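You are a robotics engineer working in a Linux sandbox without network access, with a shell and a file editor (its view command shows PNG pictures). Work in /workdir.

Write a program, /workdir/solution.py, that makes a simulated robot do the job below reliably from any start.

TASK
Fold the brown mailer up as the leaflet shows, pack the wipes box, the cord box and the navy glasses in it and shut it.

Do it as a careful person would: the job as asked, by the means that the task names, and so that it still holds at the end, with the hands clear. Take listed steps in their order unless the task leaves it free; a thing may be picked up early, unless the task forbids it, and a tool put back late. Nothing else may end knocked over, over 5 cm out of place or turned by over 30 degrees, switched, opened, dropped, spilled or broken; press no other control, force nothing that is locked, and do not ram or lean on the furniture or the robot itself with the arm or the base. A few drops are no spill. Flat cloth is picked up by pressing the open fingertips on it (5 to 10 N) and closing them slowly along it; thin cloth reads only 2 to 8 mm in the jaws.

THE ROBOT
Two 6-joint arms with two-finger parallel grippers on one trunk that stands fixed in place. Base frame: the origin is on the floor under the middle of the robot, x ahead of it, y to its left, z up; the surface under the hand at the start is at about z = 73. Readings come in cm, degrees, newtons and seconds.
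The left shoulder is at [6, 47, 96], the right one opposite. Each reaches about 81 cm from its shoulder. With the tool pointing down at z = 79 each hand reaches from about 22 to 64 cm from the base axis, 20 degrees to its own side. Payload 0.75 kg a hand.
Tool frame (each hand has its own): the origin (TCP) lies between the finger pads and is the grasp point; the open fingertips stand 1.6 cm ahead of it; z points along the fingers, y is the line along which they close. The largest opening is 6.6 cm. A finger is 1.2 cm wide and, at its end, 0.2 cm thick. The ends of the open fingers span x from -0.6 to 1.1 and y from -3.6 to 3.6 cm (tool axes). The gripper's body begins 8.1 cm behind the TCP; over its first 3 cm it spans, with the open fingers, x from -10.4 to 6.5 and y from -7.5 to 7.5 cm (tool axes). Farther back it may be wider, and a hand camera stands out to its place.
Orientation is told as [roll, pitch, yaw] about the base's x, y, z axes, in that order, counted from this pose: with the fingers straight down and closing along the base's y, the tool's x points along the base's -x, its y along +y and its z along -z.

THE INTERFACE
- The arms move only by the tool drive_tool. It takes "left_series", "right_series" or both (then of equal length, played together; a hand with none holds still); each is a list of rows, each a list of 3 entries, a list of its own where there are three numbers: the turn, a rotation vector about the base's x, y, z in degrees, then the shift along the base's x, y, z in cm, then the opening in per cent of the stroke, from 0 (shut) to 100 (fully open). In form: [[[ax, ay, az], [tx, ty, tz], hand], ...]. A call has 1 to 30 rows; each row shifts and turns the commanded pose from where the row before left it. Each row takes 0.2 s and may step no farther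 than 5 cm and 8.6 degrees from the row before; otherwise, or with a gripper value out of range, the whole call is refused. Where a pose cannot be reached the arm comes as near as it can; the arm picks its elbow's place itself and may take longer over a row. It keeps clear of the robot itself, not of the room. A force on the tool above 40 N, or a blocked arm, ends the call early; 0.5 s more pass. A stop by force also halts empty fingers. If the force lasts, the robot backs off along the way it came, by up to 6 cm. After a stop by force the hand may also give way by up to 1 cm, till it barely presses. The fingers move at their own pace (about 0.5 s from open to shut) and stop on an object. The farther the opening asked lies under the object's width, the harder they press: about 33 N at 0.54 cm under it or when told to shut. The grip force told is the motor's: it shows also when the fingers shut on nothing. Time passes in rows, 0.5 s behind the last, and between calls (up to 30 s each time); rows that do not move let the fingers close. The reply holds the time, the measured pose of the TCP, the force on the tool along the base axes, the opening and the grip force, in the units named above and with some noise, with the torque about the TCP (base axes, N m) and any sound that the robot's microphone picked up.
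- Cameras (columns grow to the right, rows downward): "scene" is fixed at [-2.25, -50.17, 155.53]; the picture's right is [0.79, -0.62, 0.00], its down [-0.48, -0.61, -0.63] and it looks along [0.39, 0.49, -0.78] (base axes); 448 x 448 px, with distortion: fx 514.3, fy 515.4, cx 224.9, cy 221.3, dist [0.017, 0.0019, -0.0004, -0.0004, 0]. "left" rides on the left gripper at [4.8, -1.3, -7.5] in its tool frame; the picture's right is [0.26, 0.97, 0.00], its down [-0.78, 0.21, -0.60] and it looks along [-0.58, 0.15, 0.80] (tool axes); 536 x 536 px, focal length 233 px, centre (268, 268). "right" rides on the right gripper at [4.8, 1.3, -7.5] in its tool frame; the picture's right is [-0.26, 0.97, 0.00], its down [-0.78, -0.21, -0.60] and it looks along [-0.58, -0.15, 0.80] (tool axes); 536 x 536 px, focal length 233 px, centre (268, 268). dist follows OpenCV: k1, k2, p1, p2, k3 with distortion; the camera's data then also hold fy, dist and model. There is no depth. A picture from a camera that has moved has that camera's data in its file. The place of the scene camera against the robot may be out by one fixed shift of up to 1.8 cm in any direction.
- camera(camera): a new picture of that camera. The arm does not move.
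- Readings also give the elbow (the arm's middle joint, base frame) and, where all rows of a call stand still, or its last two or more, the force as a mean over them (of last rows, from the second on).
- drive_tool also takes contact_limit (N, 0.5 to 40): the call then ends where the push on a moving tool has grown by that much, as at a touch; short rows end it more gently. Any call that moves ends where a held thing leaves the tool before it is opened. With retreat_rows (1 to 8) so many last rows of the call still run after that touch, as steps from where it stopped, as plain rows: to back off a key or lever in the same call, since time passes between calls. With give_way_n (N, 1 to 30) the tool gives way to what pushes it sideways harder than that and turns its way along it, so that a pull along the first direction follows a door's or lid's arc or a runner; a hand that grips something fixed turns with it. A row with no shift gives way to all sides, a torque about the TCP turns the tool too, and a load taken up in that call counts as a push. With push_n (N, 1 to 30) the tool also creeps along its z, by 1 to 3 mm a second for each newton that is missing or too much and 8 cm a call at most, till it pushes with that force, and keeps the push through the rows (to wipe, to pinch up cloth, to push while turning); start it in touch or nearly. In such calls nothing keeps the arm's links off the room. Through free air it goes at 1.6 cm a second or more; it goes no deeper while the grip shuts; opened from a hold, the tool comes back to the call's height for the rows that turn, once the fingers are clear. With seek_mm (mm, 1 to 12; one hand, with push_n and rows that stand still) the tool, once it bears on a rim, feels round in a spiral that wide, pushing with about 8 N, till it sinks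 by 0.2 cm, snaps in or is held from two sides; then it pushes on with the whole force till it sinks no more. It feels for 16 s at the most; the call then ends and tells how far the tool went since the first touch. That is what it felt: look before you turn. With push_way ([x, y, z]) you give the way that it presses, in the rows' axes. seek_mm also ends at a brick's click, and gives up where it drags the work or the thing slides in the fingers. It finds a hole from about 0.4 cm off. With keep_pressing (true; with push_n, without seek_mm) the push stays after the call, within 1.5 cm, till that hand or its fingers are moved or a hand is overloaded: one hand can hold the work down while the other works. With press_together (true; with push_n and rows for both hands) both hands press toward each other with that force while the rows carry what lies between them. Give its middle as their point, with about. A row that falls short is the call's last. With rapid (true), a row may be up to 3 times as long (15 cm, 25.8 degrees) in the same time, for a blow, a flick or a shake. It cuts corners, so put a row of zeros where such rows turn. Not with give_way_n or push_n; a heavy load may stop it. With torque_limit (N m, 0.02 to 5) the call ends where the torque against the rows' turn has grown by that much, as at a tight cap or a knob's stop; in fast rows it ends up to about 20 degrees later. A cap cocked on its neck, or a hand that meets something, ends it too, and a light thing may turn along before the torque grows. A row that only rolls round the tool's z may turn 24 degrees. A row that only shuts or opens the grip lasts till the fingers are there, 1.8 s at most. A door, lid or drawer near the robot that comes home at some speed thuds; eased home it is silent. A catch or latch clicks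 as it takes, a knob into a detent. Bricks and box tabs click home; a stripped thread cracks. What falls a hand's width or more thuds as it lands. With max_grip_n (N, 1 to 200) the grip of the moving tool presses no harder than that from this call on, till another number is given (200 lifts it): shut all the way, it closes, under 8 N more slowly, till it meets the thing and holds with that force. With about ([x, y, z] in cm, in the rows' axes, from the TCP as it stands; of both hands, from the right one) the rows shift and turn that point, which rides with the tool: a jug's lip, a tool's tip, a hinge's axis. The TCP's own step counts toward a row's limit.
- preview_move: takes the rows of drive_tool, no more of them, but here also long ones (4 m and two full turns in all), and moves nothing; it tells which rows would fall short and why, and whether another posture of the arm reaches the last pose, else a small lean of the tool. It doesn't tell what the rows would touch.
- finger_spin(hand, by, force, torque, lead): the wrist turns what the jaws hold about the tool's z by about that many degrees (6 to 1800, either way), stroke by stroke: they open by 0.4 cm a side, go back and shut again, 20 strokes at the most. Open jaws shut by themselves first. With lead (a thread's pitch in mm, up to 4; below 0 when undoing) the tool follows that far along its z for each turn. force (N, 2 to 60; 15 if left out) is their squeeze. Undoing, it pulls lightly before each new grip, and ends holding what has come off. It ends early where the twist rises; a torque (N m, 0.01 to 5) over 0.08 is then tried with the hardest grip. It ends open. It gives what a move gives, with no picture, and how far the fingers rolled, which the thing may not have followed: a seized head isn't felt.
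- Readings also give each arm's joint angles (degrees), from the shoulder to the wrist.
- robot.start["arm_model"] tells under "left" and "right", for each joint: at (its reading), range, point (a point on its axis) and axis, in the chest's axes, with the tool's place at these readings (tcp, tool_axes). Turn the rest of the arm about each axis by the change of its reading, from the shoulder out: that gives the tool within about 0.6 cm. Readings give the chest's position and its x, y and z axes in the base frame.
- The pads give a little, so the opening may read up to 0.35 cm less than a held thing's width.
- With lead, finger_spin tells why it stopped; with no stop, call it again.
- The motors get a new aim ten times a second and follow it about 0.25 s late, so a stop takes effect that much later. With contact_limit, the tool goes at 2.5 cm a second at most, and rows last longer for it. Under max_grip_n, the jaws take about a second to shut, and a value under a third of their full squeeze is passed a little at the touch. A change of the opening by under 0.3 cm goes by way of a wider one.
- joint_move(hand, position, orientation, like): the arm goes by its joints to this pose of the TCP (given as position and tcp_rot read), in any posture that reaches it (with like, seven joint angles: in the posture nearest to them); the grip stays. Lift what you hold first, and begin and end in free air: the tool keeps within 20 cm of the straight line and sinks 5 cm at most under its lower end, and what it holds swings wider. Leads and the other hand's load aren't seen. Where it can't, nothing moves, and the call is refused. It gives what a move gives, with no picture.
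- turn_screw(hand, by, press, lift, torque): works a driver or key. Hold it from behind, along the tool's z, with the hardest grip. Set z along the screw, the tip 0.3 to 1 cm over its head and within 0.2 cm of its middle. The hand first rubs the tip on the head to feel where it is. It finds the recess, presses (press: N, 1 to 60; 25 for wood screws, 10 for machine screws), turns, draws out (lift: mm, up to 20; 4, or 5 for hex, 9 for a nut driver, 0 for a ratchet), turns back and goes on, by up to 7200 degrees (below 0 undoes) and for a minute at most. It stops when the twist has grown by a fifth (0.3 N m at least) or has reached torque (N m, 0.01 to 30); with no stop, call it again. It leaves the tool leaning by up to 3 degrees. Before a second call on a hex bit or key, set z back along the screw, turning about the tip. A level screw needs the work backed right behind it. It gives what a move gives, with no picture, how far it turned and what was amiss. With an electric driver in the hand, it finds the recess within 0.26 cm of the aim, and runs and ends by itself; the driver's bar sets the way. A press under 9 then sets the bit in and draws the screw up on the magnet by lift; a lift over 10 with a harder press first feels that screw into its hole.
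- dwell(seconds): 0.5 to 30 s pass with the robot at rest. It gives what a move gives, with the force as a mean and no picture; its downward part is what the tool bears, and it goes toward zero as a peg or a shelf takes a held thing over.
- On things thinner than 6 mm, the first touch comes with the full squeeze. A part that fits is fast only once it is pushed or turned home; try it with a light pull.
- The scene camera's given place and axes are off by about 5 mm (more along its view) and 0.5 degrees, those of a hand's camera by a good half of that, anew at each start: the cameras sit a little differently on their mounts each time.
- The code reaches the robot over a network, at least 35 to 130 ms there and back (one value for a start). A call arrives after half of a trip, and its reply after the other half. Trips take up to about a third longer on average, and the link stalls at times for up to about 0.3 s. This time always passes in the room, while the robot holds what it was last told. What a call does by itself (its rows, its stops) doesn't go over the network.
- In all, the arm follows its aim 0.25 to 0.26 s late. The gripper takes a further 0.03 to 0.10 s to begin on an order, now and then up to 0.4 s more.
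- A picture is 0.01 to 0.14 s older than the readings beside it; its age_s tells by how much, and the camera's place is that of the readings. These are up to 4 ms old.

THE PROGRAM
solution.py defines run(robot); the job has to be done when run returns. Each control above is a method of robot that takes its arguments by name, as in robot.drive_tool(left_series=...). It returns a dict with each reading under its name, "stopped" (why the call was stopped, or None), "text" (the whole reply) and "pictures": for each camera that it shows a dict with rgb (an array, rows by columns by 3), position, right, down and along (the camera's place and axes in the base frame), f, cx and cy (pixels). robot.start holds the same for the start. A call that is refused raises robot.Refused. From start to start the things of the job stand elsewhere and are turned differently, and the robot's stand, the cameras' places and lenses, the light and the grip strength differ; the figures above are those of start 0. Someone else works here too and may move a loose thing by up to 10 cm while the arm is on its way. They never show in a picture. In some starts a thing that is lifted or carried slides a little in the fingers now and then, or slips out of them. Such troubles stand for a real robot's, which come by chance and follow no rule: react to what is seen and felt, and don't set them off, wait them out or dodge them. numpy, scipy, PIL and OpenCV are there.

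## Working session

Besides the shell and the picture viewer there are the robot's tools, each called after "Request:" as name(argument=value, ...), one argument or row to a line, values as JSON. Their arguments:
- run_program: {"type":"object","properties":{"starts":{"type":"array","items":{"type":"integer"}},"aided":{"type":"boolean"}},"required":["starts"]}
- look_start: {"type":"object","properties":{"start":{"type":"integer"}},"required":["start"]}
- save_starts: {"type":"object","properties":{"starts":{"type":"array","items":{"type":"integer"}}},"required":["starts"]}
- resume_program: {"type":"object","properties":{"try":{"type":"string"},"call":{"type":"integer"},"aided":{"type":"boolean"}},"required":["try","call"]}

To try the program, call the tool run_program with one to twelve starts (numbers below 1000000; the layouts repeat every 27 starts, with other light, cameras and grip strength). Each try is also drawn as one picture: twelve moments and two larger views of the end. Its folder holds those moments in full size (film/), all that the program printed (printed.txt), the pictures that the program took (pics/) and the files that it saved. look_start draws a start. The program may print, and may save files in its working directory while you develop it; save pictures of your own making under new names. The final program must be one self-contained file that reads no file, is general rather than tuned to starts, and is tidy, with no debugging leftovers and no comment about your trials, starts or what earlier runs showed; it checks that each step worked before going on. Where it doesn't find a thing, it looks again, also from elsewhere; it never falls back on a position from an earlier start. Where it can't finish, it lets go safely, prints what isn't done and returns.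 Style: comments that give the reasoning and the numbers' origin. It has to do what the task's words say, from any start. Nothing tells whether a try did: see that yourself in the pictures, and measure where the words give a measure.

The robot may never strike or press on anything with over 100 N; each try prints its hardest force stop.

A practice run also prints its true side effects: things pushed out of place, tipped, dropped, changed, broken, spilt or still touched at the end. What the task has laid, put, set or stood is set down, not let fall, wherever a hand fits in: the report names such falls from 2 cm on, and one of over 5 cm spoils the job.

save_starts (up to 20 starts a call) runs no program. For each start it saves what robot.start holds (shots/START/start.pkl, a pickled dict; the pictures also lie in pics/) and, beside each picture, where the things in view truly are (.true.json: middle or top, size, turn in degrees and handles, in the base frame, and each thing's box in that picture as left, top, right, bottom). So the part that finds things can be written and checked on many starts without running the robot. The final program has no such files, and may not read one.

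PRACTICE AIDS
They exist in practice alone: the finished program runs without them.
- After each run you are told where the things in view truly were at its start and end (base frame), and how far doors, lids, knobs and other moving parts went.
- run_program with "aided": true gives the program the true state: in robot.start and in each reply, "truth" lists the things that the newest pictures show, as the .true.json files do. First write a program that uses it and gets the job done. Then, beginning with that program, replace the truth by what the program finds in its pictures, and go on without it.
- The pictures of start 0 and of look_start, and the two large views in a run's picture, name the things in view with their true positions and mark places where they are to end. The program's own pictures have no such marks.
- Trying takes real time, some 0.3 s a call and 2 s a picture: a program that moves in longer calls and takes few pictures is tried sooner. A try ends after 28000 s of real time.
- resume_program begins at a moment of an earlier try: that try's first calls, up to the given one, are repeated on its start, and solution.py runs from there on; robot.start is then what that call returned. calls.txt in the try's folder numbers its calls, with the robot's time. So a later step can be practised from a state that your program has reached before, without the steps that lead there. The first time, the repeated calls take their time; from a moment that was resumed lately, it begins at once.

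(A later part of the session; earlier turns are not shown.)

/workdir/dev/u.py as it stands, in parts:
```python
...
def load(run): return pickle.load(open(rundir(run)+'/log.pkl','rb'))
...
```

```bash
cd /workdir && cat dev/e03.py dev/e04.py && cat runs/006_start5/printed.txt | cut -c1-260 && cat runs/007_start5/printed.txt | cut -c1-260; ls shots/5 shots/5/pics; python3 -c "
import json,glob
for f in glob.glob('shots/5/pics/*scene*.true.json'):
    d=json.load(open(f)); 
    for q in (d if isinstance(d,list) else d.get('things',d)): print(str(q)[:400])
"
```

```text
def main(b):
    F=Fr(*frame(b.last['truth']))
    RR=tool(sph(90,60),-Z)
    RL=tool(sph(-90,35),-X)
    lo=(0,3.4*np.sign(-RL[2,1]),1.6)
    b.go(left=F([2.5,26,12],RL,100,lo),right=F([0,-2,10],RR,100))
    b.go(left=F([2.5,26,3],RL,100,lo),right=F([0,-2,3],RR,100))
    fine(b,left=F([2.5,24,1],RL,100,lo),right=F([0,-2,1.5],RR,100));b.rep('a',*H)
    b.go(right=F([0,-2,-.3],RR,100),hold=2);b.rep('p','right')
    for z in(.5,.35,.2):
        b.go(left=F([2.5,23.5+z,z],RL,100,lo),hold=2);b.rep(z,'left')
    b.cam('left','right')
    for v in(23.3,23,22.7,22.4,22.1,21.8):
        b.go(left=F([2.5,v,.25],RL,100,lo),step=.5,hold=2);b.rep(v,'left')
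    b.cam('left','right')
    for z in(.6,1,1.5,2,2.5,3):
        b.go(left=F([2.5,21.8-z*.15,z],RL,100,lo),step=.5,hold=2);b.rep(z,'left')
    b.cam('left','right');b.rep('e',*H)
    for v,z in((20,3),(18,3),(16,3.5),(14,4),(12,4.5),(11,4.5),(10,4.5),(12,5),(14,4),(16,3),(20,3)):
        b.go(left=F([2.5,v,z],RL,100 if v>17 else 0,lo if v>17 else (0,0,1.6)),step=1,hold=2);b.rep((v,z),'left')
        if v in(10,16): b.cam('right')
    b.cam('scene');b.rep('e',*H)
def main(b):
    F=Fr(*frame(b.last['truth']))
    RR=tool(sph(90,60),-Z)
    RL=tool(sph(-90,60),-X)
    lo=(0,3.35*np.sign(-RL[2,1]),1.6)
    P=lambda v,z,u=7.8:F([u,v,z],RL,100,lo)
    b.go(left=P(17,12),right=F([7.8,-6,10],RR,100))
    b.go(left=P(16,3),right=F([7.8,-6,3],RR,100))
    fine(b,left=P(15.4,1),right=F([7.8,-6,1.5],RR,100))
    b.go(right=F([7.8,-6,-.3],RR,100),left=P(15.2,.2),hold=2);b.rep('p',*H)
    b.go(left=P(13.4,.2),step=.3,hold=2);b.rep('in','left')
    b.cam('left')
    arc=lambda r,a:P(9.48+r*np.cos(np.radians(a)),.15+r*np.sin(np.radians(a))+.7)
    for a in(10,25,40,55):
        b.go(left=arc(3.9,a),step=.3);b.rep(a,'left')
    b.cam('left')
    b.go(left=P(14.5,5.5),step=1);b.rep('rel','left')
    b.go(left=P(15,1.2),step=2,hold=10);b.rep('rel','left')
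    b.cam('left')
    for v in(11,10,9,8,7):
        b.go(left=P(v,1.2+(11-v)*.3),step=.5);b.rep(v,'left')
        b.go(left=P(14,1.2),step=2);b.rep('rel','left')
    b.go(left=P(14,1.2),step=2,hold=25);b.rep('rel','left')
    b.cam('left')
5 a: l p[35.19 24.8  77.57] e[0. 0. 0.] F[-1.1 -0.1  0.7] g6.6 r p[34.03 -1.49 75.8 ] e[0. 0. 0.] F[0.7 0.5 1.1] g6.6 | M[33.8, 1.3, 73.1] -87.0 t0
6 p: r p[34.07 -1.35 75.33] e[0.12 0.15 1.24] F[-2.6  -8.2  17.16] g6.6 | M[33.9, 1.6, 73.1] -87.0 t0
7 0.5: l p[35.15 24.69 77.26] e[ 0.08 -0.07  0.06] F[-0.32  0.25  0.9 ] g6.6 | M[33.9, 1.6, 73.1] -87.0 t0
8 0.35: l p[35.05 24.59 77.14] e[-0.03 -0.02  0.09] F[-0.22  0.44  1.2 ] g6.6 | M[33.9, 1.6, 73.1] -87.0 t0
9 0.2: l p[35.11 24.54 77.04] e[0.02 0.08 0.14] F[-2.71  5.16  8.03] g6.55 | M[33.9, 1.6, 73.1] -87.0 t0
12 23.3: l p[35.2  24.46 77.06] e[0.09 0.4  0.11] F[-3.47  5.69  8.3 ] g6.55 | M[33.9, 1.6, 73.1] -87.0 t0
13 23: l p[35.22 24.44 77.04] e[0.09 0.68 0.09] F[-5.96 10.19 12.01] g6.55 | M[33.9, 1.6, 73.1] -87.0 t0
14 22.7: l p[35.25 24.43 77.03] e[0.11 0.97 0.08] F[-7.46 14.5  15.58] g6.53 | M[33.9, 1.6, 73.1] -87.0 t0
15 22.4: l p[35.25 24.41 77.03] e[0.09 1.25 0.08] F[-9.81 19.11 19.37] g6.5 | M[33.9, 1.6, 73.1] -87.0 t0
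16 22.1: l p[35.37 24.38 77.02] e[0.2  1.52 0.07] F[-11.11  21.2   22.88] g6.5 | M[33.9, 1.6, 73.1] -87.0 t0
17 21.8: l p[35.45 24.33 77.  ] e[0.26 1.77 0.05] F[-11.3   23.56  23.66] g6.5 | M[33.9, 1.5, 73.1] -87.0 t0
20 0.6: l p[35.49 24.28 77.05] e[ 0.3   1.81 -0.25] F[-10.26  22.12  19.49] g6.55 | M[34.0, 1.5, 73.1] -88.0 t0
21 1: l p[35.52 24.22 77.05] e[ 0.32  1.81 -0.65] F[-6.74 18.86 11.79] g6.6 | M[34.0, 1.5, 73.1] -88.0 t0
22 1.5: l p[35.55 24.17 77.06] e[ 0.35  1.83 -1.14] F[-1.92 14.39  0.92] g6.6 | M[34.0, 1.5, 73.1] -88.0 t0
23 2: l p[35.75 24.09 77.51] e[ 0.55  1.83 -1.19] F[-1.09 14.23 -1.11] g6.6 | M[34.0, 1.4, 73.1] -88.0 t0 liw=2.2 lwt=1.9
24 2.5: l p[35.9  24.   78.07] e[ 0.69  1.81 -1.13] F[-0.51 14.09 -0.44] g6.6 | M[34.1, 1.4, 73.1] -88.0 t0 liw=4.8 lwt=4.1
25 3: l p[36.05 23.84 78.75] e[ 0.84  1.73 -0.95] F[-0.06 14.06  0.48] g6.6 | M[34.1, 1.3, 73.1] -89.0 t0 liw=7.9 lwt=6.6
27 e: l p[36.05 23.84 78.75] e[ 0.84  1.73 -0.95] F[-0.06 14.06  0.48] g6.6 r p[34.32 -1.37 75.32] e[0.37 0.13 1.23] F[-1.88 -8.81 17.59] g6.6 | M[34.1, 1.3, 73.1] -89.0 t0 liw=7.9 lwt=6.7
28 (20, 3): l p[36.61 23.29 78.82] e[ 1.33  2.53 -0.88] F[ 0.13 18.12  3.04] g6.6 | M[34.2, 0.8, 73.1] -90.0 t0 liw=8.5 lwt=6.5
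  # 29 ['stops so far: 1, the hardest at 40 N', 'stopped in row 4 (right hand): the force on the tool passed its limit at 40 N (the readings are from after the stop); the commanded pose is now the measured one']
29 (18, 3): l p[37.32 22.18 79.09] e[0. 0. 0.] F[ 0.3 -0.2  0.8] g6.6 | M[34.2, -0.7, 73.1] -91.0 t0 liw=0.7 rfe=0.6
  # 30 ['stops so far: 1, the hardest at 40 N']
30 (16, 3.5): l p[35.17 19.26 77.38] e[-0.22  0.54 -0.04] F[-0.74  0.59  1.25] g0.0 | M[34.2, -0.7, 73.1] -91.0 t0 liw=0.7 rfe=0.6
  # 32 ['stops so far: 1, the hardest at 40 N']
32 (14, 4): l p[35.08 17.3  77.53] e[-0.42  0.58 -0.39] F[-0.76  0.74  0.05] g0.0 | M[34.2, -0.7, 73.1] -92.0 t0 liw=0.7 rfe=0.6
  # 33 ['stops so far: 1, the hardest at 40 N']
33 (12, 4.5): l p[35.06 15.34 77.84] e[-0.54  0.62 -0.58] F[-0.54  0.78 -0.63] g0.0 | M[34.2, -0.7, 73.1] -92.0 t0 liw=0.7 rfe=0.6
  # 34 ['stops so far: 1, the hardest at 40 N']
34 (11, 4.5): l p[35.22 14.31 78.09] e[-0.43  0.59 -0.33] F[-0.93  0.95  0.39] g0.0 | M[34.2, -0.7, 73.1] -92.0 t0 liw=0.7 rfe=0.6
  # 35 ['stops so far: 1, the hardest at 40 N']
35 (10, 4.5): l p[35.44 13.25 78.35] e[-0.26  0.52 -0.07] F[-1.19  1.12  1.39] g0.0 | M[34.2, -0.7, 73.1] -92.0 t0 liw=0.7 rfe=0.6
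  # 37 ['stops so far: 1, the hardest at 40 N']
37 (12, 5): l p[35.27 14.8  78.34] e[-0.33  0.08 -0.58] F[ 1.56 -1.44 -1.81] g0.0 | M[34.2, -0.7, 73.1] -92.0 t0 liw=0.7 rfe=0.6
  # 38 ['stops so far: 1, the hardest at 40 N']
38 (14, 4): l p[35.53 16.72 78.19] e[ 0.03 -0.    0.27] F[ 0.54 -0.74  0.65] g0.0 | M[34.2, -0.7, 73.1] -92.0 t0 liw=0.7 rfe=0.6
  # 39 ['stops so far: 1, the hardest at 40 N']
39 (16, 3): l p[35.42 18.68 77.21] e[ 0.03 -0.04  0.29] F[ 0.45 -0.37  0.6 ] g0.0 | M[34.2, -0.7, 73.1] -92.0 t0 liw=0.7 rfe=0.6
  # 41 ['stops so far: 1, the hardest at 40 N']
41 (20, 3): l p[35.02 20.81 79.3 ] e[-0.26  0.05 -0.4 ] F[ 1.19 -0.66 -1.5 ] g6.58 | M[34.2, -0.7, 73.1] -92.0 t0 rfe=0.6
42 e: l p[35.02 20.81 79.3 ] e[-0.26  0.05 -0.4 ] F[ 1.19 -0.66 -1.5 ] g6.58 r p[34.53 -1.52 75.41] e[ 0.58 -0.02  1.32] F[-0.08  0.24  0.02] g6.6 | M[34.2, -0.7, 73.1] -92.0 t0 rfe=0.6
6 p: l p[41.   14.94 76.3 ] e[0.1  0.15 0.04] F[-2.63  3.46  4.83] g6.6 r p[42.2  -4.66 75.38] e[0.25 0.42 1.29] F[-3.31 -5.77 12.67] g6.6 | M[34.0, 1.9, 73.1] -87.0 t0
7 in: l p[41.96 14.3  76.3 ] e[0.96 1.31 0.04] F[-2.55 11.23  9.2 ] g6.6 | M[34.3, 2.0, 73.1] -89.0 t0
9 10: l p[41.56 14.24 76.26] e[ 0.56  1.33 -1.33] F[ 0.2  4.6 -1.1] g6.6 | M[34.3, 2.0, 73.1] -89.0 t0
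10 25: l p[40.94 13.24 77.16] e[-0.08  0.63 -1.4 ] F[-0.1 -0.2 -1.8] g6.6 | M[34.3, 2.0, 73.1] -89.0 t0 lbe=0.8
11 40: l p[40.78 12.41 78.01] e[-0.27  0.35 -1.41] F[-0.6  0.4 -1.4] g6.6 | M[34.4, 2.0, 73.1] -89.0 t0 lbe=0.8
12 55: l p[40.88 11.64 78.63] e[-0.21  0.33 -1.48] F[ 0.8  0.7 -1.4] g6.6 | M[34.4, 2.0, 73.1] -89.0 t0 lbe=0.8
14 rel: l p[40.97 13.59 80.72] e[ 0.03 -0.5  -0.84] F[ 1.2 -2.5 -1.9] g6.6 | M[34.4, 2.0, 73.1] -89.0 t0 lbe=0.8
15 rel: l p[41.09 13.91 77.39] e[ 0.18 -0.68  0.13] F[ 0.07 -0.54  0.89] g6.6 | M[34.4, 2.0, 73.1] -89.0 t0 lbe=0.8
17 11: l p[41.28 10.69 77.02] e[ 0.16  0.1  -0.24] F[-1.7  1.4  0.7] g6.6 | M[34.4, 2.0, 73.1] -89.0 t0 lbe=0.8
18 rel: l p[40.85 12.92 76.59] e[-0.12 -0.67 -0.67] F[ 2.3 -1.3  0.1] g6.58 | M[34.4, 2.1, 73.1] -89.0 t0
19 10: l p[41.34  9.8  77.34] e[ 0.16  0.2  -0.22] F[-1.5  1.8  0.7] g6.6 | M[34.4, 2.1, 73.1] -89.0 t0
20 rel: l p[40.75 12.86 76.59] e[-0.22 -0.73 -0.67] F[ 1.6 -2.6  0.2] g6.58 | M[34.4, 2.2, 73.1] -88.0 t0
21 9: l p[41.3   8.73 77.56] e[ 0.07  0.13 -0.3 ] F[-1.8  2.7  0.8] g6.6 | M[34.4, 2.2, 73.1] -88.0 t0
22 rel: l p[40.82 12.94 76.62] e[-0.15 -0.65 -0.64] F[ 2.5 -2.6  0.6] g6.58 | M[34.4, 2.2, 73.1] -88.0 t0
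23 8: l p[41.38  7.84 77.78] e[ 0.1   0.24 -0.38] F[-1.8  2.3  0.6] g6.6 | M[34.4, 2.2, 73.1] -88.0 t0
24 rel: l p[40.7  12.91 76.58] e[-0.27 -0.68 -0.68] F[ 2.2 -1.7  0.2] g6.55 | M[34.4, 2.3, 73.1] -88.0 t0
25 7: l p[41.3   6.73 78.12] e[-0.03  0.13 -0.34] F[-2.8  1.   0.6] g6.6 | M[34.4, 2.3, 73.1] -88.0 t0
26 rel: l p[40.66 12.8  76.62] e[-0.31 -0.79 -0.64] F[ 1.8 -3.3  0.6] g6.55 | M[34.4, 2.3, 73.1] -88.0 t0
27 rel: l p[40.65 13.   76.61] e[-0.32 -0.59 -0.65] F[ 1.67 -2.    0.11] g6.6 | M[34.4, 2.3, 73.1] -88.0 t0
shots/5:
pics
start.pkl

shots/5/pics:
000_left.json
000_left.png
000_left.true.json
000_right.json
000_right.png
000_right.true.json
000_scene.json
000_scene.png
000_scene.true.json
{'name': 'brown mailer', 'centre': [33.8, 1.3, 73.1], 'size': [19.6, 10.3, 0.3], 'yaw': -87.0, 'tilt': 0, 'foot_top_z': [73.0, 73.3], 'box': [235, 237, 287, 293]}
{'name': 'wipes box', 'centre': [56.7, -19.9, 73.8], 'size': [7.5, 5.0, 1.6], 'yaw': 136.0, 'tilt': 0, 'foot_top_z': [73.0, 74.6], 'box': [159, 200, 189, 221]}
{'name': 'brown mailer inside', 'top': [34.2, 1.4, 73.3], 'size': [15.2, 7.6], 'yaw': -87.0}
{'name': 'cord box', 'centre': [57.9, 21.3, 73.8], 'size': [7.0, 4.5, 1.6], 'yaw': 0.0, 'tilt': 0, 'foot_top_z': [73.0, 74.6], 'box': [119, 313, 160, 338]}
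{'name': 'navy glasses', 'centre': [33.9, -26.8, 74.3], 'size': [13.7, 4.7, 1.6], 'yaw': -11.0, 'tilt': 5, 'foot_top_z': [72.9, 75.7], 'box': [231, 191, 277, 203]}
{'name': 'brown mailer left outer wall', 'centre': [33.1, 14.3, 73.1], 'moves': 'turns', 'axis': [1.0, 0.05, 0.0], 'pivot': [33.3, 11.2, 73.1], 'now': -0.0, 'shut_open': [90.0, 0.0], 'box': [239, 291, 293, 315]}
{'name': 'brown mailer left back ear', 'centre': [41.3, 13.5, 73.1], 'handles': [[40.8, 15.2, 73.1]], 'moves': 'turns', 'axis': [1.0, 0.05, 0.0], 'pivot': [41.6, 11.3, 73.1], 'now': 0.0, 'shut_open': [90.0, 0.0], 'box': [211, 291, 239, 309]}
{'name': 'brown mailer left wall top', 'centre': [32.9, 17.8, 73.1], 'moves': 'turns', 'axis': [1.0, 0.05, 0.0], 'pivot': [32.9, 17.4, 73.1], 'now': -0.0, 'shut_open': [90.0, 0.0], 'box': [243, 314, 291, 317]}
{'name': 'brown mailer back wall', 'centre': [42.1, 1.8, 73.1], 'moves': 'turns', 'axis': [0.05, -1.0, 0.0], 'pivot': [38.9, 1.6, 73.1], 'now': -0.0, 'shut_open': [90.0, 0.0], 'box': [210, 238, 239, 293]}
{'name': 'brown mailer left front ear', 'centre': [25.0, 12.6, 73.1], 'handles': [[25.3, 14.3, 73.1]], 'moves': 'turns', 'axis': [1.0, 0.05, 0.0], 'pivot': [24.9, 10.4, 73.1], 'now': -0.0, 'shut_open': [90.0, 0.0], 'box': [288, 289, 316, 307]}
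{'name': 'brown mailer front wall', 'centre': [25.5, 0.9, 73.1], 'moves': 'turns', 'axis': [-0.05, 1.0, 0.0], 'pivot': [28.6, 1.1, 73.1], 'now': -0.0, 'shut_open': [90.0, 0.0], 'box': [275, 238, 316, 291]}
{'name': 'navy glasses right temple', 'centre': [33.5, -25.9, 73.8], 'moves': 'turns', 'axis': [-0.2, -0.98, -0.04], 'pivot': [27.6, -24.1, 74.4], 'now': 87.6, 'shut_open': [88.0, 0.0], 'box': [235, 196, 276, 203]}
{'name': 'brown mailer left inner wall', 'centre': [32.7, 21.2, 73.1], 'handles': [[32.6, 23.5, 73.1]], 'moves': 'turns', 'axis': [1.0, 0.05, 0.0], 'pivot': [32.9, 18.1, 73.1], 'now': -0.0, 'shut_open': [90.0, 0.0], 'box': [243, 316, 295, 345]}
{'name': 'navy glasses left temple', 'centre': [34.5, -26.0, 73.2], 'moves': 'turns', 'axis': [0.2, 0.98, 0.04], 'pivot': [40.7, -26.7, 73.2], 'now': 85.0, 'shut_open': [85.0, 0.0], 'box': [231, 199, 263, 204]}
{'name': 'brown mailer left lid wing', 'centre': [49.6, 13.2, 73.1], 'handles': [[50.5, 15.5, 73.1]], 'moves': 'turns', 'axis': [1.0, 0.05, 0.0], 'pivot': [49.6, 10.9, 73.1], 'now': 0.0, 'shut_open': [90.0, 0.0], 'box': [167, 289, 209, 310]}
{'name': 'orange sunglasses', 'centre': [39.6, -44.9, 73.9], 'size': [13.7, 3.6, 2.4], 'yaw': -87.0, 'tilt': 5, 'foot_top_z': [72.1, 75.6], 'box': [229, 161, 241, 181]}
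```

View /workdir/out/leaf.png

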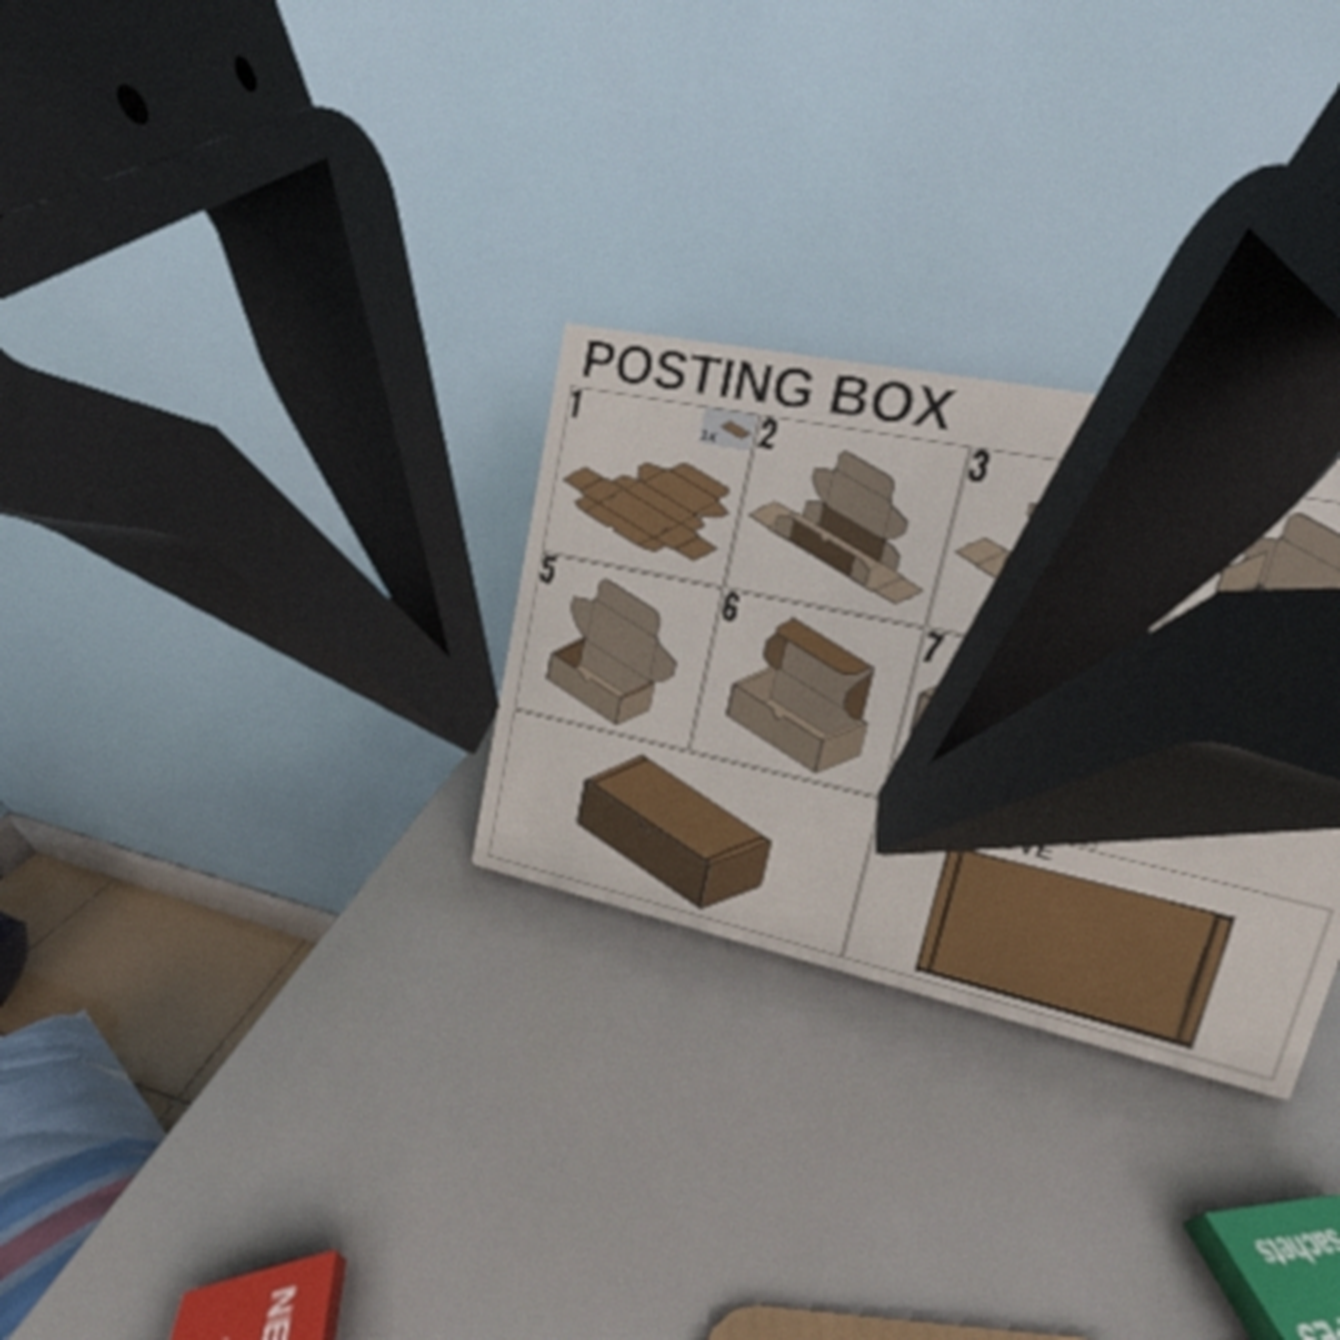

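```bash
cd /workdir && python3 -c "
import pickle
s=pickle.load(open('shots/5/start.pkl','rb'))
for h in ('left','right'):
    m=s['arm_model'][h]
    print({k:(v if k!='joints' else [(j['at'],j['range']) for j in v]) for k,v in m.items()})
print(s.keys())
" | cut -c1-900; cat dev/cal2.py; cd dev; python3 cal2.py; python3 cal3.py
```

```text
{'at': [53.7, 25.68, 0.0, 70.94, 0.05, 84.75, 53.43], 'range': [[-175.0, 175.0], [-104.0, 70.0], [0.0, 0.0], [2.0, 178.0], [-175.0, 175.0], [-105.0, 126.0], [-175.0, 175.0]], 'point': [[6.0, 47.0, -4.8], [6.0, 47.0, 0.0], [6.0, 47.0, 0.0], [16.87, 32.2, 24.46], [28.64, 16.19, 22.15], [34.52, 8.18, 21.0], [34.36, 8.38, 10.53]], 'axis': [[0.0, 0.0, -1.0], [0.8059, 0.592, 0.0], [0.0, 0.0, 0.0], [0.8059, 0.592, 0.0], [-0.5881, 0.8005, 0.1152], [0.8058, 0.5921, -0.0009], [0.0148, -0.0186, 0.9997]], 'slides': [False, False, False, False, False, False, False], 'tcp': [34.23, 8.55, 1.03], 'tool_axes': [[-0.9999, 0.0037, 0.0141], [0.0039, 0.9998, 0.0186], [-0.014, 0.0186, -0.9997]]}
{'at': [24.24, 17.28, 0.0, 82.79, 0.09, 81.16, 23.89], 'range': [[-175.0, 175.0], [-104.0, 70.0], [0.0, 0.0], [2.0, 178.0], [-175.0, 175.0], [-105.0, 126.0], [-175.0, 175.0]], 'point': [[6.0, -47.0, -4.81], [6.0, -47.0, 0.0], [6.0, -47.0, 0.0], [19.31, -41.01, 26.88], [37.26, -32.92, 23.38], [46.24, -28.88, 21.63], [46.03, -28.96, 11.16]], 'axis': [[0.0, 0.0, 1.0], [-0.4106, 0.9118, 0.0], [0.0, 0.0, 0.0], [-0.4106, 0.9118, 0.0], [0.8978, 0.4043, -0.1749], [-0.4103, 0.9119, 0.0016], [-0.0203, -0.0074, -0.9998]], 'slides': [False, False, False, False, False, False, False], 'tcp': [45.84, -29.03, 1.66], 'tool_axes': [[-0.9998, -0.005, 0.0195], [-0.0051, 1.0, -0.0073], [-0.0195, -0.0074, -0.9998]]}
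dict_keys(['stopped', 'text', 'time_s', 'left_position', 'left_tcp_rot', 'left_wrist_force', 'left_ft_torque', 'left_opening', 'left_finger_force', 'left_joint angles', 'left_elbow', 'right_position', 'right_tcp_rot', 'right_wrist_force', 'right_ft_torque', 'right_opening', 'right_finger_force', 'right_joint angles', 'right_elbow', 'chest position', 'chest axes', 'pictures', 'arm_model'])
from u import *
from scipy.optimize import least_squares
ex=lambda v:Rot.from_rotvec(v,degrees=True).as_matrix()
rv=lambda R:Rot.from_matrix(R).as_rotvec(degrees=True)
for h in H:
    D=[]
    for k,run in enumerate(('8_5','8_32','8_22')):
        L=[r for r in load(run) if r['kind']!='cam']; s=np.zeros(6); w=A(.45,.55,.55,.2,.15,.3)
        for a,r in zip(L,L[1:]):
            (p0,R0_,_),(p1,R1,_)=a['cmd'][h],r['cmd'][h]
            Q=np.array([ik(h,p0+(p1-p0)*t,ex(rv(R1@R0_.T)*t)@R0_) for t in np.linspace(0,1,30)])
            for d in np.diff(Q,axis=0): s=np.clip(s+d/w,-1,1)
            qm=ik(h,A(*r[h+'_position']),rpy2R(r[h+'_tcp_rot']))
            n=max(1,np.ceil(np.linalg.norm(p1-p0)/4),np.ceil(np.linalg.norm(rv(R1@R0_.T))/8))
            tau=-jac(h,qm).T@np.r_[r.get(h+'_mean force',r[h+'_wrist_force']),r[h+'_ft_torque']]
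            D.append((k,p1,R1,qm,s.copy(),gravity(h,qm),(Q[-1]-Q[-2])*29/n,tau))
    def f(x):
        return np.concatenate([ik(h,p+x[24+6*k:27+6*k],R@ex(x[27+6*k:30+6*k]))-qm-x[:6]-x[6:12]*G-x[12:18]*s-x[18:24]*v for k,p,R,qm,s,G,v,_ in D]+[x*.01])
    r=least_squares(f,np.zeros(42),loss='soft_l1',f_scale=.2)
    print(h,'\n',r.x.reshape(-1,6).round(3),'\nres',r.fun[:-42].reshape(-1,6).std(0))
    for j in range(6):
        Am=np.array([[1,d[5][j],d[4][j]] for d in D]);y=np.array([d[7][j] for d in D]); x=np.linalg.lstsq(Am,y,rcond=None)[0]; print(' tau',j,x,(y-Am@x).std().round(2),end=';')
    print()
    print(np.array([d[5] for d in D]).mean(0))
left 
 [[-0.01  0.3  -0.49  0.02 -0.13  0.01]
 [ 0.   -0.13 -0.12 -1.01 -0.35 -0.85]
 [ 0.29  0.6   0.47  0.07  0.1   0.29]
 [-0.01  0.03  0.04  0.04  0.04  0.02]
 [ 0.28 -0.18  0.83  1.14 -0.81 -0.01]
 [ 0.14 -0.03  0.76  1.27 -0.65 -0.  ]
 [ 0.27 -0.19  0.64  1.   -0.78 -0.04]] 
res [0.14 0.2  0.26 0.16 0.23 0.21]
 tau 0 [0.04 0.   0.11] 0.28; tau 1 [ 0.27 -0.06  0.13] 0.28; tau 2 [-0.33  0.07  0.58] 0.25; tau 3 [ 0.   -0.05  0.  ] 0.1; tau 4 [-0.07  0.16 -0.11] 0.36; tau 5 [-0.   -0.01  0.02] 0.03;
[ 0.    6.36  2.86  0.21 -0.02 -0.02]
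right 
 [[-0.   -1.04  0.25 -0.14  0.04 -0.03]
 [-0.    0.   -0.28 -1.45 -0.8  -0.84]
 [ 0.31  0.7   0.59  0.05  0.11  0.29]
 [-0.03 -0.02 -0.01  0.03  0.01  0.02]
 [ 0.28  0.08  0.83 -0.65 -1.33  0.02]
 [ 0.14  0.    0.63 -0.9  -0.95  0.06]
 [ 0.24  0.25  0.81 -1.   -1.01  0.01]] 
res [0.14 0.26 0.36 0.2  0.26 0.25]
 tau 0 [0.02 0.   0.04] 0.27; tau 1 [ 0.12 -0.03  0.04] 0.27; tau 2 [-0.41  0.11  0.67] 0.27; tau 3 [-0.01 -0.08 -0.03] 0.09; tau 4 [-0.02 -0.19 -0.27] 0.33; tau 5 [0.   0.2  0.02] 0.02;
[ 0.    6.62  2.9  -0.18  0.04 -0.01]
left 60 cam in tool [ 4.82 -1.27 -7.46] [0.04 0.05 0.03] [[0.2558, 0.9667, -0.0003], [-0.7761, 0.2051, -0.5964], [-0.5765, 0.1528, 0.8027]]
off+grav res [0.25 0.13 0.11 0.04 0.09 0.07] [-0.6  -0.57  0.62  1.6  -0.7  -1.88] [ 0.    0.05 -0.15  0.26  0.12 -0.75] [ 0. -0.  0.  0.  0.  0.] [-0. -0.  0.]
+base res [0.21 0.15 0.1  0.04 0.09 0.06] [-0.18  0.74 -0.44  1.74 -0.66 -1.55] [-0.   -0.02 -0.05  0.12 -0.04 -0.7 ] [ 0.  0. -0. -0.  0. -0.] [-0.55 -0.12  0.26]
+backlash res [0.24 0.12 0.11 0.04 0.1  0.07] [-0.61 -0.54  0.62  1.57 -0.7  -1.9 ] [ 0.    0.06 -0.16  0.18 -0.03 -1.03] [-0.   -0.02  0.02  0.07  0.05  0.02] [-0. -0.  0.]
all res [0.21 0.14 0.11 0.04 0.08 0.06] [-0.18  0.71 -0.43  1.75 -0.65 -1.55] [-0.   -0.02 -0.05  0.13 -0.11  0.21] [ 0.    0.03 -0.02 -0.01  0.02 -0.07] [-0.55 -0.12  0.25]
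[[-0.2   0.07 -0.05  0.32  0.22  0.1  -0.25  0.05  0.1   0.08 -0.09 -0.11]
 [-0.3   0.14 -0.12  0.27  0.2   0.18 -0.27  0.13  0.17  0.24  0.03 -0.19]
 [ 1.   -0.22  0.17 -4.42 -0.63 -0.32  0.33 -0.27 -0.34  0.41 -0.03 -0.1 ]]
right 58 cam in tool [ 4.82  1.28 -7.45] [0.03 0.04 0.03] [[-0.2564, 0.9666, 0.0002], [-0.7752, -0.2055, -0.5973], [-0.5773, -0.1533, 0.802]]
off+grav res [0.13 0.2  0.13 0.04 0.09 0.08] [ 0.7   0.18 -0.21 -1.62  0.28  1.52] [-0.    0.05 -0.16 -0.33 -0.04  1.78] [ 0.  0. -0.  0. -0.  0.] [0. 0. 0.]
+base res [0.12 0.21 0.1  0.04 0.09 0.07] [ 0.63  0.66 -0.29 -1.54 -0.    1.39] [ 0.    0.01 -0.05  0.18  0.02  1.05] [ 0.  0. -0.  0. -0.  0.] [0.05 0.11 0.39]
+backlash res [0.13 0.21 0.14 0.04 0.09 0.07] [ 0.7   0.17 -0.2  -1.55  0.29  1.52] [ 0.    0.05 -0.16 -0.37  0.17  1.32] [-0.    0.01 -0.01  0.08 -0.05  0.04] [0. 0. 0.]
all res [0.13 0.2  0.1  0.05 0.09 0.07] [ 0.63  0.6  -0.26 -1.5   0.    1.4 ] [ 0.    0.01 -0.05  0.14  0.2  -0.8 ] [-0.    0.02 -0.01  0.06 -0.04  0.13] [0.06 0.12 0.38]
[[ 0.05  0.    0.04  0.03 -0.2  -0.28  0.12  0.18 -0.3   0.14  0.24 -0.11]
 [ 0.08  0.03 -0.01  0.03 -0.21 -0.24 -0.18  0.34 -0.27 -0.09  0.32  0.1 ]
 [-0.13 -0.03 -0.03 -0.06  0.58  1.14 -0.29 -0.03  1.12  0.27  0.15 -0.14]]
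```

```bash
mkdir -p /workdir/src && cd /workdir && cat > src/a_core.py <<'EOF'
from collections import namedtuple

import cv2
import numpy as np
from scipy.ndimage import map_coordinates
from scipy.optimize import least_squares
from scipy.spatial.transform import Rotation

# ---------------------------------------------------------------- geometry
# Lengths are in cm, angles in degrees and forces in newtons throughout.

X, Y, Z = np.eye(3)
LEFT, RIGHT = 1, -1
SIDES = (LEFT, RIGHT)
NAME = {LEFT: "left", RIGHT: "right"}


class Trouble(Exception):
    """A step could not be done; the text says which."""


def vec(*values):
    return np.array(values, float)


def unit(v):
    return np.asarray(v, float) / np.linalg.norm(v)


def sin(angle):
    return np.sin(np.radians(angle))


def cos(angle):
    return np.cos(np.radians(angle))


def atan2(y, x):
    return np.degrees(np.arctan2(y, x))


def wrap(angle, period=360.0):
    return (angle + period / 2) % period - period / 2


def rot_x(a):
    c, s = cos(a), sin(a)
    return np.array([[1, 0, 0], [0, c, -s], [0, s, c]])


def rot_y(a):
    c, s = cos(a), sin(a)
    return np.array([[c, 0, s], [0, 1, 0], [-s, 0, c]])


def rot_z(a):
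    c, s = cos(a), sin(a)
    return np.array([[c, -s, 0], [s, c, 0], [0, 0, 1]])


def turn(rotation_vector):
    return Rotation.from_rotvec(rotation_vector, degrees=True).as_matrix()


def turn_of(matrix):
    return Rotation.from_matrix(matrix).as_rotvec(degrees=True)


def tool_axes(along, x_hint):
    """The tool's axes with the fingers along a direction and x as near to a hint as can be."""
    z = unit(along)
    x = unit(x_hint - z * (x_hint @ z))
    return np.column_stack([x, np.cross(z, x), z])


# ---------------------------------------------------------------- the arms
# Link lengths and joint ranges are those of robot.start["arm_model"].

ELBOW = vec(5.955, 0, 30)
FOREARM, HAND = 30.0, 19.97
TIP = 1.6                       # the fingertips stand this far ahead of the TCP
STROKE = 6.6
FLANGE = np.array([[0, 0, 1.0], [0, 1, 0], [-1, 0, 0]])
JOINT_LOW, JOINT_HIGH = vec(-175, -104, 2, -175, -105, -175), vec(175, 70, 178, 175, 126, 175)
# The joints are springs with friction. Measured as command minus reading: degrees lost to
# friction, degrees of sag per N m of weight, and degrees given per N m from outside.
FRICTION = vec(0.29, 0.62, 0.52, 0.07, 0.11, 0.29)
SAG = vec(0, -0.11, -0.24, -1.2, -0.6, -0.8)
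GIVE = vec(0.6, 0.22, 0.25, 0.72, 0.72, 1.0)

# A hand's goal: the point between the fingertips, the tool's axes, the opening, the force to exert.
Pose = namedtuple("Pose", "tip axes gap push", defaults=(np.zeros(3),))


def shoulder(side):
    return vec(6, 47 * side, 96)


def chain(side, q):
    """TCP, tool axes, and a point and the axis of each joint, at the joint angles q."""
    waist = rot_z(q[0])
    upper = waist @ rot_y(q[1])
    fore = upper @ rot_y(q[2] - 90)
    rolled = fore @ rot_x(q[3])
    hand = rolled @ rot_y(q[4]) @ rot_x(q[5])
    root = shoulder(side)
    elbow = root + upper @ ELBOW
    wrist = elbow + fore[:, 0] * FOREARM
    points = np.array([root, root, elbow, wrist, wrist, wrist])
    axes = np.array([Z, waist[:, 1], waist[:, 1], fore[:, 0], rolled[:, 1], hand[:, 0]])
    return wrist + hand[:, 0] * HAND, hand @ FLANGE, points, axes


def solve_joints(side, tcp, axes, near):
    """The joint angles for a pose, with the wrist turned the way that is nearer to `near`."""
    reach = tcp - axes[:, 2] * HAND - shoulder(side)
    upper, bend = np.linalg.norm(ELBOW), atan2(ELBOW[0], ELBOW[2])
    span = min(np.linalg.norm(reach), upper + FOREARM - 1e-6)
    lift = np.degrees(np.arccos((upper ** 2 + span ** 2 - FOREARM ** 2) / (2 * upper * span)))
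    inner = np.degrees(np.arccos((upper ** 2 + FOREARM ** 2 - span ** 2) / (2 * upper * FOREARM)))
    arm = vec(atan2(reach[1], reach[0]), atan2(np.hypot(*reach[:2]), reach[2]) - lift - bend,
              180 - inner + bend)
    w = (rot_z(arm[0]) @ rot_y(arm[1] + arm[2] - 90)).T @ axes @ FLANGE.T
    wrist = vec(atan2(w[1, 0], -w[2, 0]), atan2(np.hypot(w[1, 0], w[2, 0]), w[0, 0]),
                atan2(w[0, 1], w[0, 2]))
    flipped = wrap(wrist * vec(1, -1, 1) + vec(180, 0, 180))
    return np.r_[arm, min(wrist, flipped, key=lambda option: abs(option - near[3:]).sum())]


class Arm:
    """Turns true poses into the commands that bring a soft, slightly miscounted arm there."""

    def __init__(self, side, reading):
        self.side, self.name = side, NAME[side]
        self.miscount = np.zeros(6)     # true joint angles minus read ones
        self.shift = np.zeros(3)        # true place of the shoulder minus the given one
        self.drag = np.zeros(6)         # which way each joint last moved, from -1 to 1
        self.read(reading)
        self.goal = self.pose()
        self.resume()

    def read(self, reading):
        angles = np.delete(reading[self.name + "_joint angles"], 2).astype(float)
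        angles[[0, 3, 5]] *= -self.side
        self.read_tcp = vec(*reading[self.name + "_position"])
        self.read_axes = Rotation.from_euler(
            "xyz", reading[self.name + "_tcp_rot"], degrees=True).as_matrix() @ np.diag([-1, 1, -1])
        self.joints = solve_joints(self.side, self.read_tcp, self.read_axes, angles)
        self.opening = reading[self.name + "_opening"]
        self.force = vec(*reading.get(self.name + "_mean force", reading[self.name + "_wrist_force"]))

    def pose(self):
        """Where the hand truly is."""
        tcp, axes = chain(self.side, self.joints + self.miscount)[:2]
        return Pose(tcp + self.shift + axes[:, 2] * TIP, axes, self.opening)

    def resume(self):
        """Plan on from where the hand is; only right while nothing bears on it."""
        self.goal = self.pose()._replace(gap=self.goal.gap)
        self.planned = self.joints
        self.command = self.command_for(self.joints, np.zeros(3))

    def joints_for(self, pose, near):
        tcp = pose.tip - pose.axes[:, 2] * TIP - self.shift
        return solve_joints(self.side, tcp, pose.axes, near) - self.miscount

    def command_for(self, q, push):
        tcp, axes, points, pivots = chain(self.side, q)
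        # Weight (N), centre and last carrying joint of the upper arm, the forearm and the hand.
        links = ((7.7, points[1] + 0.75 * (points[2] - points[1]), 1),
                 (7.3, points[2] + pivots[3] * 18.8, 2), (7.0, points[3] + axes @ vec(-2.2, 0, 9.8), 5))
        weight = sum((np.cross(centre - points, -load * Z) * pivots).sum(1) * (np.arange(6) <= last)
                     for load, centre, last in links) / 100
        outside = (np.cross(tcp + axes[:, 2] * TIP - points, push) * pivots).sum(1) / 100
        return chain(self.side, q + SAG * weight + FRICTION * self.drag + GIVE * outside)[:2]

    def step(self, pose):
        """The turn and shift of the command that take the hand on to a pose close by."""
        q = self.joints_for(pose, self.planned)
        self.drag = np.clip(self.drag + (q - self.planned) / 0.06, -1, 1)
        before, self.command = self.command, self.command_for(q, pose.push)
        self.planned, self.goal = q, pose
        return turn_of(self.command[1] @ before[1].T), self.command[0] - before[0]


def between(a, b, share):
    return Pose(a.tip + (b.tip - a.tip) * share, turn(turn_of(b.axes @ a.axes.T) * share) @ a.axes,
                a.gap + (b.gap - a.gap) * share, a.push + (b.push - a.push) * share)


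class Rig:
    """Both arms, moved together along lists of poses."""

    def __init__(self, robot):
        self.robot = robot
        self.arms = {side: Arm(side, robot.start) for side in SIDES}
        self.heard = ""

    def move(self, paths, pace=3.0, turn_pace=7.0, rest=0, free=False, **options):
        """Follow paths {side: poses} in step, at `pace` cm a row. False if the robot stopped short.

        With free, the hands end in free air, and their readings correct the planning.
        """
        paths = {side: [path] if isinstance(path, Pose) else path for side, path in paths.items()}
        rows = {side: [] for side in paths}
        for index in range(max(map(len, paths.values()))):
            legs = {side: (self.arms[side].goal, path[min(index, len(path) - 1)])
                    for side, path in paths.items()}
            count = int(max(max(np.linalg.norm(b.tip - a.tip) / pace, np.linalg.norm(b.push - a.push) / 8,
                                np.linalg.norm(turn_of(b.axes @ a.axes.T)) / turn_pace)
                            for a, b in legs.values())) + 1
            for k in range(1, count + 1):
                steps = {side: self.arms[side].step(between(a, b, k / count)) for side, (a, b) in legs.items()}
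                # A row may hold 8.6 degrees and 5 cm at the most.
                parts = int(max(max(np.linalg.norm(spin) / 8.4, np.linalg.norm(shift) / 4.8)
                                for spin, shift in steps.values())) + 1
                for side, (spin, shift) in steps.items():
                    opening = float(np.clip(self.arms[side].goal.gap / STROKE * 100, 0, 100))
                    rows[side] += [[(spin / parts).tolist(), (shift / parts).tolist(), opening]] * parts
        for series in rows.values():
            series += [[[0, 0, 0], [0, 0, 0], series[-1][2]]] * rest
        self.heard = ""
        for first in range(0, max(map(len, rows.values())), 30):
            reply = self.robot.drive_tool(
                **{NAME[side] + "_series": series[first:first + 30] for side, series in rows.items()}, **options)
            self.heard += reply["text"]
            for arm in self.arms.values():
                arm.read(reply)
            # A stop resets the commands of both hands, a pose out of reach that of the one.
            reset = [arm for arm in self.arms.values()
                     if reply["stopped"] or arm.name + " hand out of reach" in reply["text"]]
            for arm in reset:
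                arm.resume()
            if reset:
                return False
        for side in paths if free else ():
            self.arms[side].resume()
        return True

    def place(self, paths, within=0.1, **options):
        """Move through free air, and correct until the readings agree with the last poses."""
        ends = {side: path if isinstance(path, Pose) else path[-1] for side, path in paths.items()}
        for _ in range(3):
            if not self.move(paths, free=True, **options):
                return False
            paths = {side: end for side, end in ends.items()
                     if np.linalg.norm(self.arms[side].pose().tip - end.tip) > within}
            if not paths:
                break
        return True
EOF
cat > dev/wrap.py <<'EOF'

# ================= dev only =================
import pickle, base64, zlib, traceback
np.set_printoptions(precision=2,suppress=True,linewidth=200)
class Spy:
    def __init__(s,robot,n0=0):
        s.r=robot; s.start=robot.start; s.Refused=robot.Refused; s.n=n0; s.log=[dict(robot.start,kind='start',n=n0)]; s.seen={}; s.note(robot.start); s.rig=None; s.states={}
    def note(s,r):
        s.cur={}
        for q in r.get('truth') or []: s.seen[q['name']]=q; s.cur[q['name']]=q
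    def __getattr__(s,name):
        f=getattr(s.r,name)
        def g(**kw):
            r=f(**kw); s.n+=1; d=dict(r,kind=name,n=s.n); s.note(r)
            if s.rig: d['goal']={k:tuple(a.goal) for k,a in s.rig.arms.items()}
            s.log.append(d)
            if name!='camera':
                ex=[l[:170] for l in r['text'].split('\n') if not l.startswith(('left_','right_','chest','time_s')) and 'joints allow' not in l and 'stops so far' not in l]
                if ex: print('  #',s.n,ex)
            return r
        return g
    def save(s): pickle.dump(s.log,open('log.pkl','wb')); pickle.dump(s.states,open('states.pkl','wb'))
    def tr(s):
        o=''
        q=s.cur.get('brown mailer')
        if q: o+=f" | M{q['centre']} {q['yaw']+90:.0f} t{q['tilt']}"
        for n,q in sorted(s.cur.items()):
            if 'now' in q and 'mailer' in n and abs(q['now'])>0.9: o+=f" {''.join(w[0] for w in n.split()[2:])}={q['now']:.0f}"
        return o
SPY=None; FRAME=[np.zeros(3),np.eye(3)]
def rep(tag,*sides):
    o=f'{SPY.n} {tag}:'; c,M=FRAME
    for k in sides:
        a=SPY.rig.arms[k]; p=a.pose()
        o+=f" {a.name[0]} p{(p.tip-c)@M} e{(p.tip-a.goal.tip)@M} F{(a.force@M).round()} g{a.opening}"
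    print(' '.join((o+SPY.tr()).split()))
def run(robot):
    global SPY
    SPY=Spy(robot,globals().get('N0',0))
    try: main(SPY)
    finally: SPY.save()
EOF
cat > dev/x5.py <<'EOF'
def setup5(robot):
    rig=Rig(robot); robot.rig=rig
    L,R=rig.arms[1],rig.arms[-1]
    L.miscount=vec(-.38,.65,-.62,2.07,-.43,-1.45); L.shift=vec(-.55,-.12,.25)
    R.miscount=vec(.68,.66,-.37,-1.47,-.2,1.12); R.shift=vec(.06,.12,.38)
    L.resume();R.resume()
    FRAME[:]=[vec(33.8,1.34,73),rot_z(3.0)]
    return rig,L,R
def sph(az,el): return vec(cos(az)*cos(el),sin(az)*cos(el),-sin(el))
def P(tip,axes,gap=0.,push=(0,0,0),off=(0,0,0)):
    c,M=FRAME; return Pose(c+M@(vec(*tip)-axes@vec(*off)),M@axes,gap,M@vec(*push))
def cam(*n):
    for c in n: SPY.camera(camera=c)
EOF
cat > dev/e06.py <<'EOF'
def main(robot):
    rig,L,R=setup5(robot)
    AL=tool_axes(sph(-90,65),-Z); AR=tool_axes(sph(90,42),-Z)
    rig.move({1:P((0,5,10),AL,6.6),-1:P((-9.9,-17,10),AR)},free=True); rep('a',1,-1)
    rig.place({1:P((0,5,1.5),AL,6.6),-1:P((-10,-16,1.5),AR)}); rep('a',1,-1)
    rig.move({1:[P((0,5,.5),AL,6.6),P((0,5,.5),AL,6.6,(0,0,-15))]},pace=.5,rest=2); rep('press',1)
    cam('left','right','scene')
    top=(-.55,0,0)
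    T=lambda v,z:P((-10,-v,z),AR,off=top)
    arc=lambda a,r=2.6:T(9.48+r*cos(a)+.15*sin(a),.15+r*sin(a)-.15*cos(a))
    rig.move({-1:[T(15,-1.2),T(13.2,-1.2),T(12.6,.3)]},pace=.5); rep('in',-1)
    cam('left')
    T=lambda v,z:P((-9.6,-v,z),AR,off=top)
    for a in(30,45,60,75,90,105,120,135):
        rig.move({-1:[arc(b) for b in range(30,a+1,15)]},pace=1); rep(a,-1)
        if a in(60,120): cam('left')
        rig.move({-1:[arc(max(30,a-45)),T(14,1.2)]},pace=1.5); rep('  rel')
        if a in(90,135):
            for t in(2,5,20): robot.dwell(seconds=t); rep('  wait')
    cam('left','scene')
EOF
cat > mk <<'EOF'
#!/bin/sh
cat src/a_core.py dev/wrap.py dev/x5.py dev/$1.py > solution.py && python3 -m py_compile solution.py
EOF
chmod +x mk; ./mk e06
```

```text
(no output)
```

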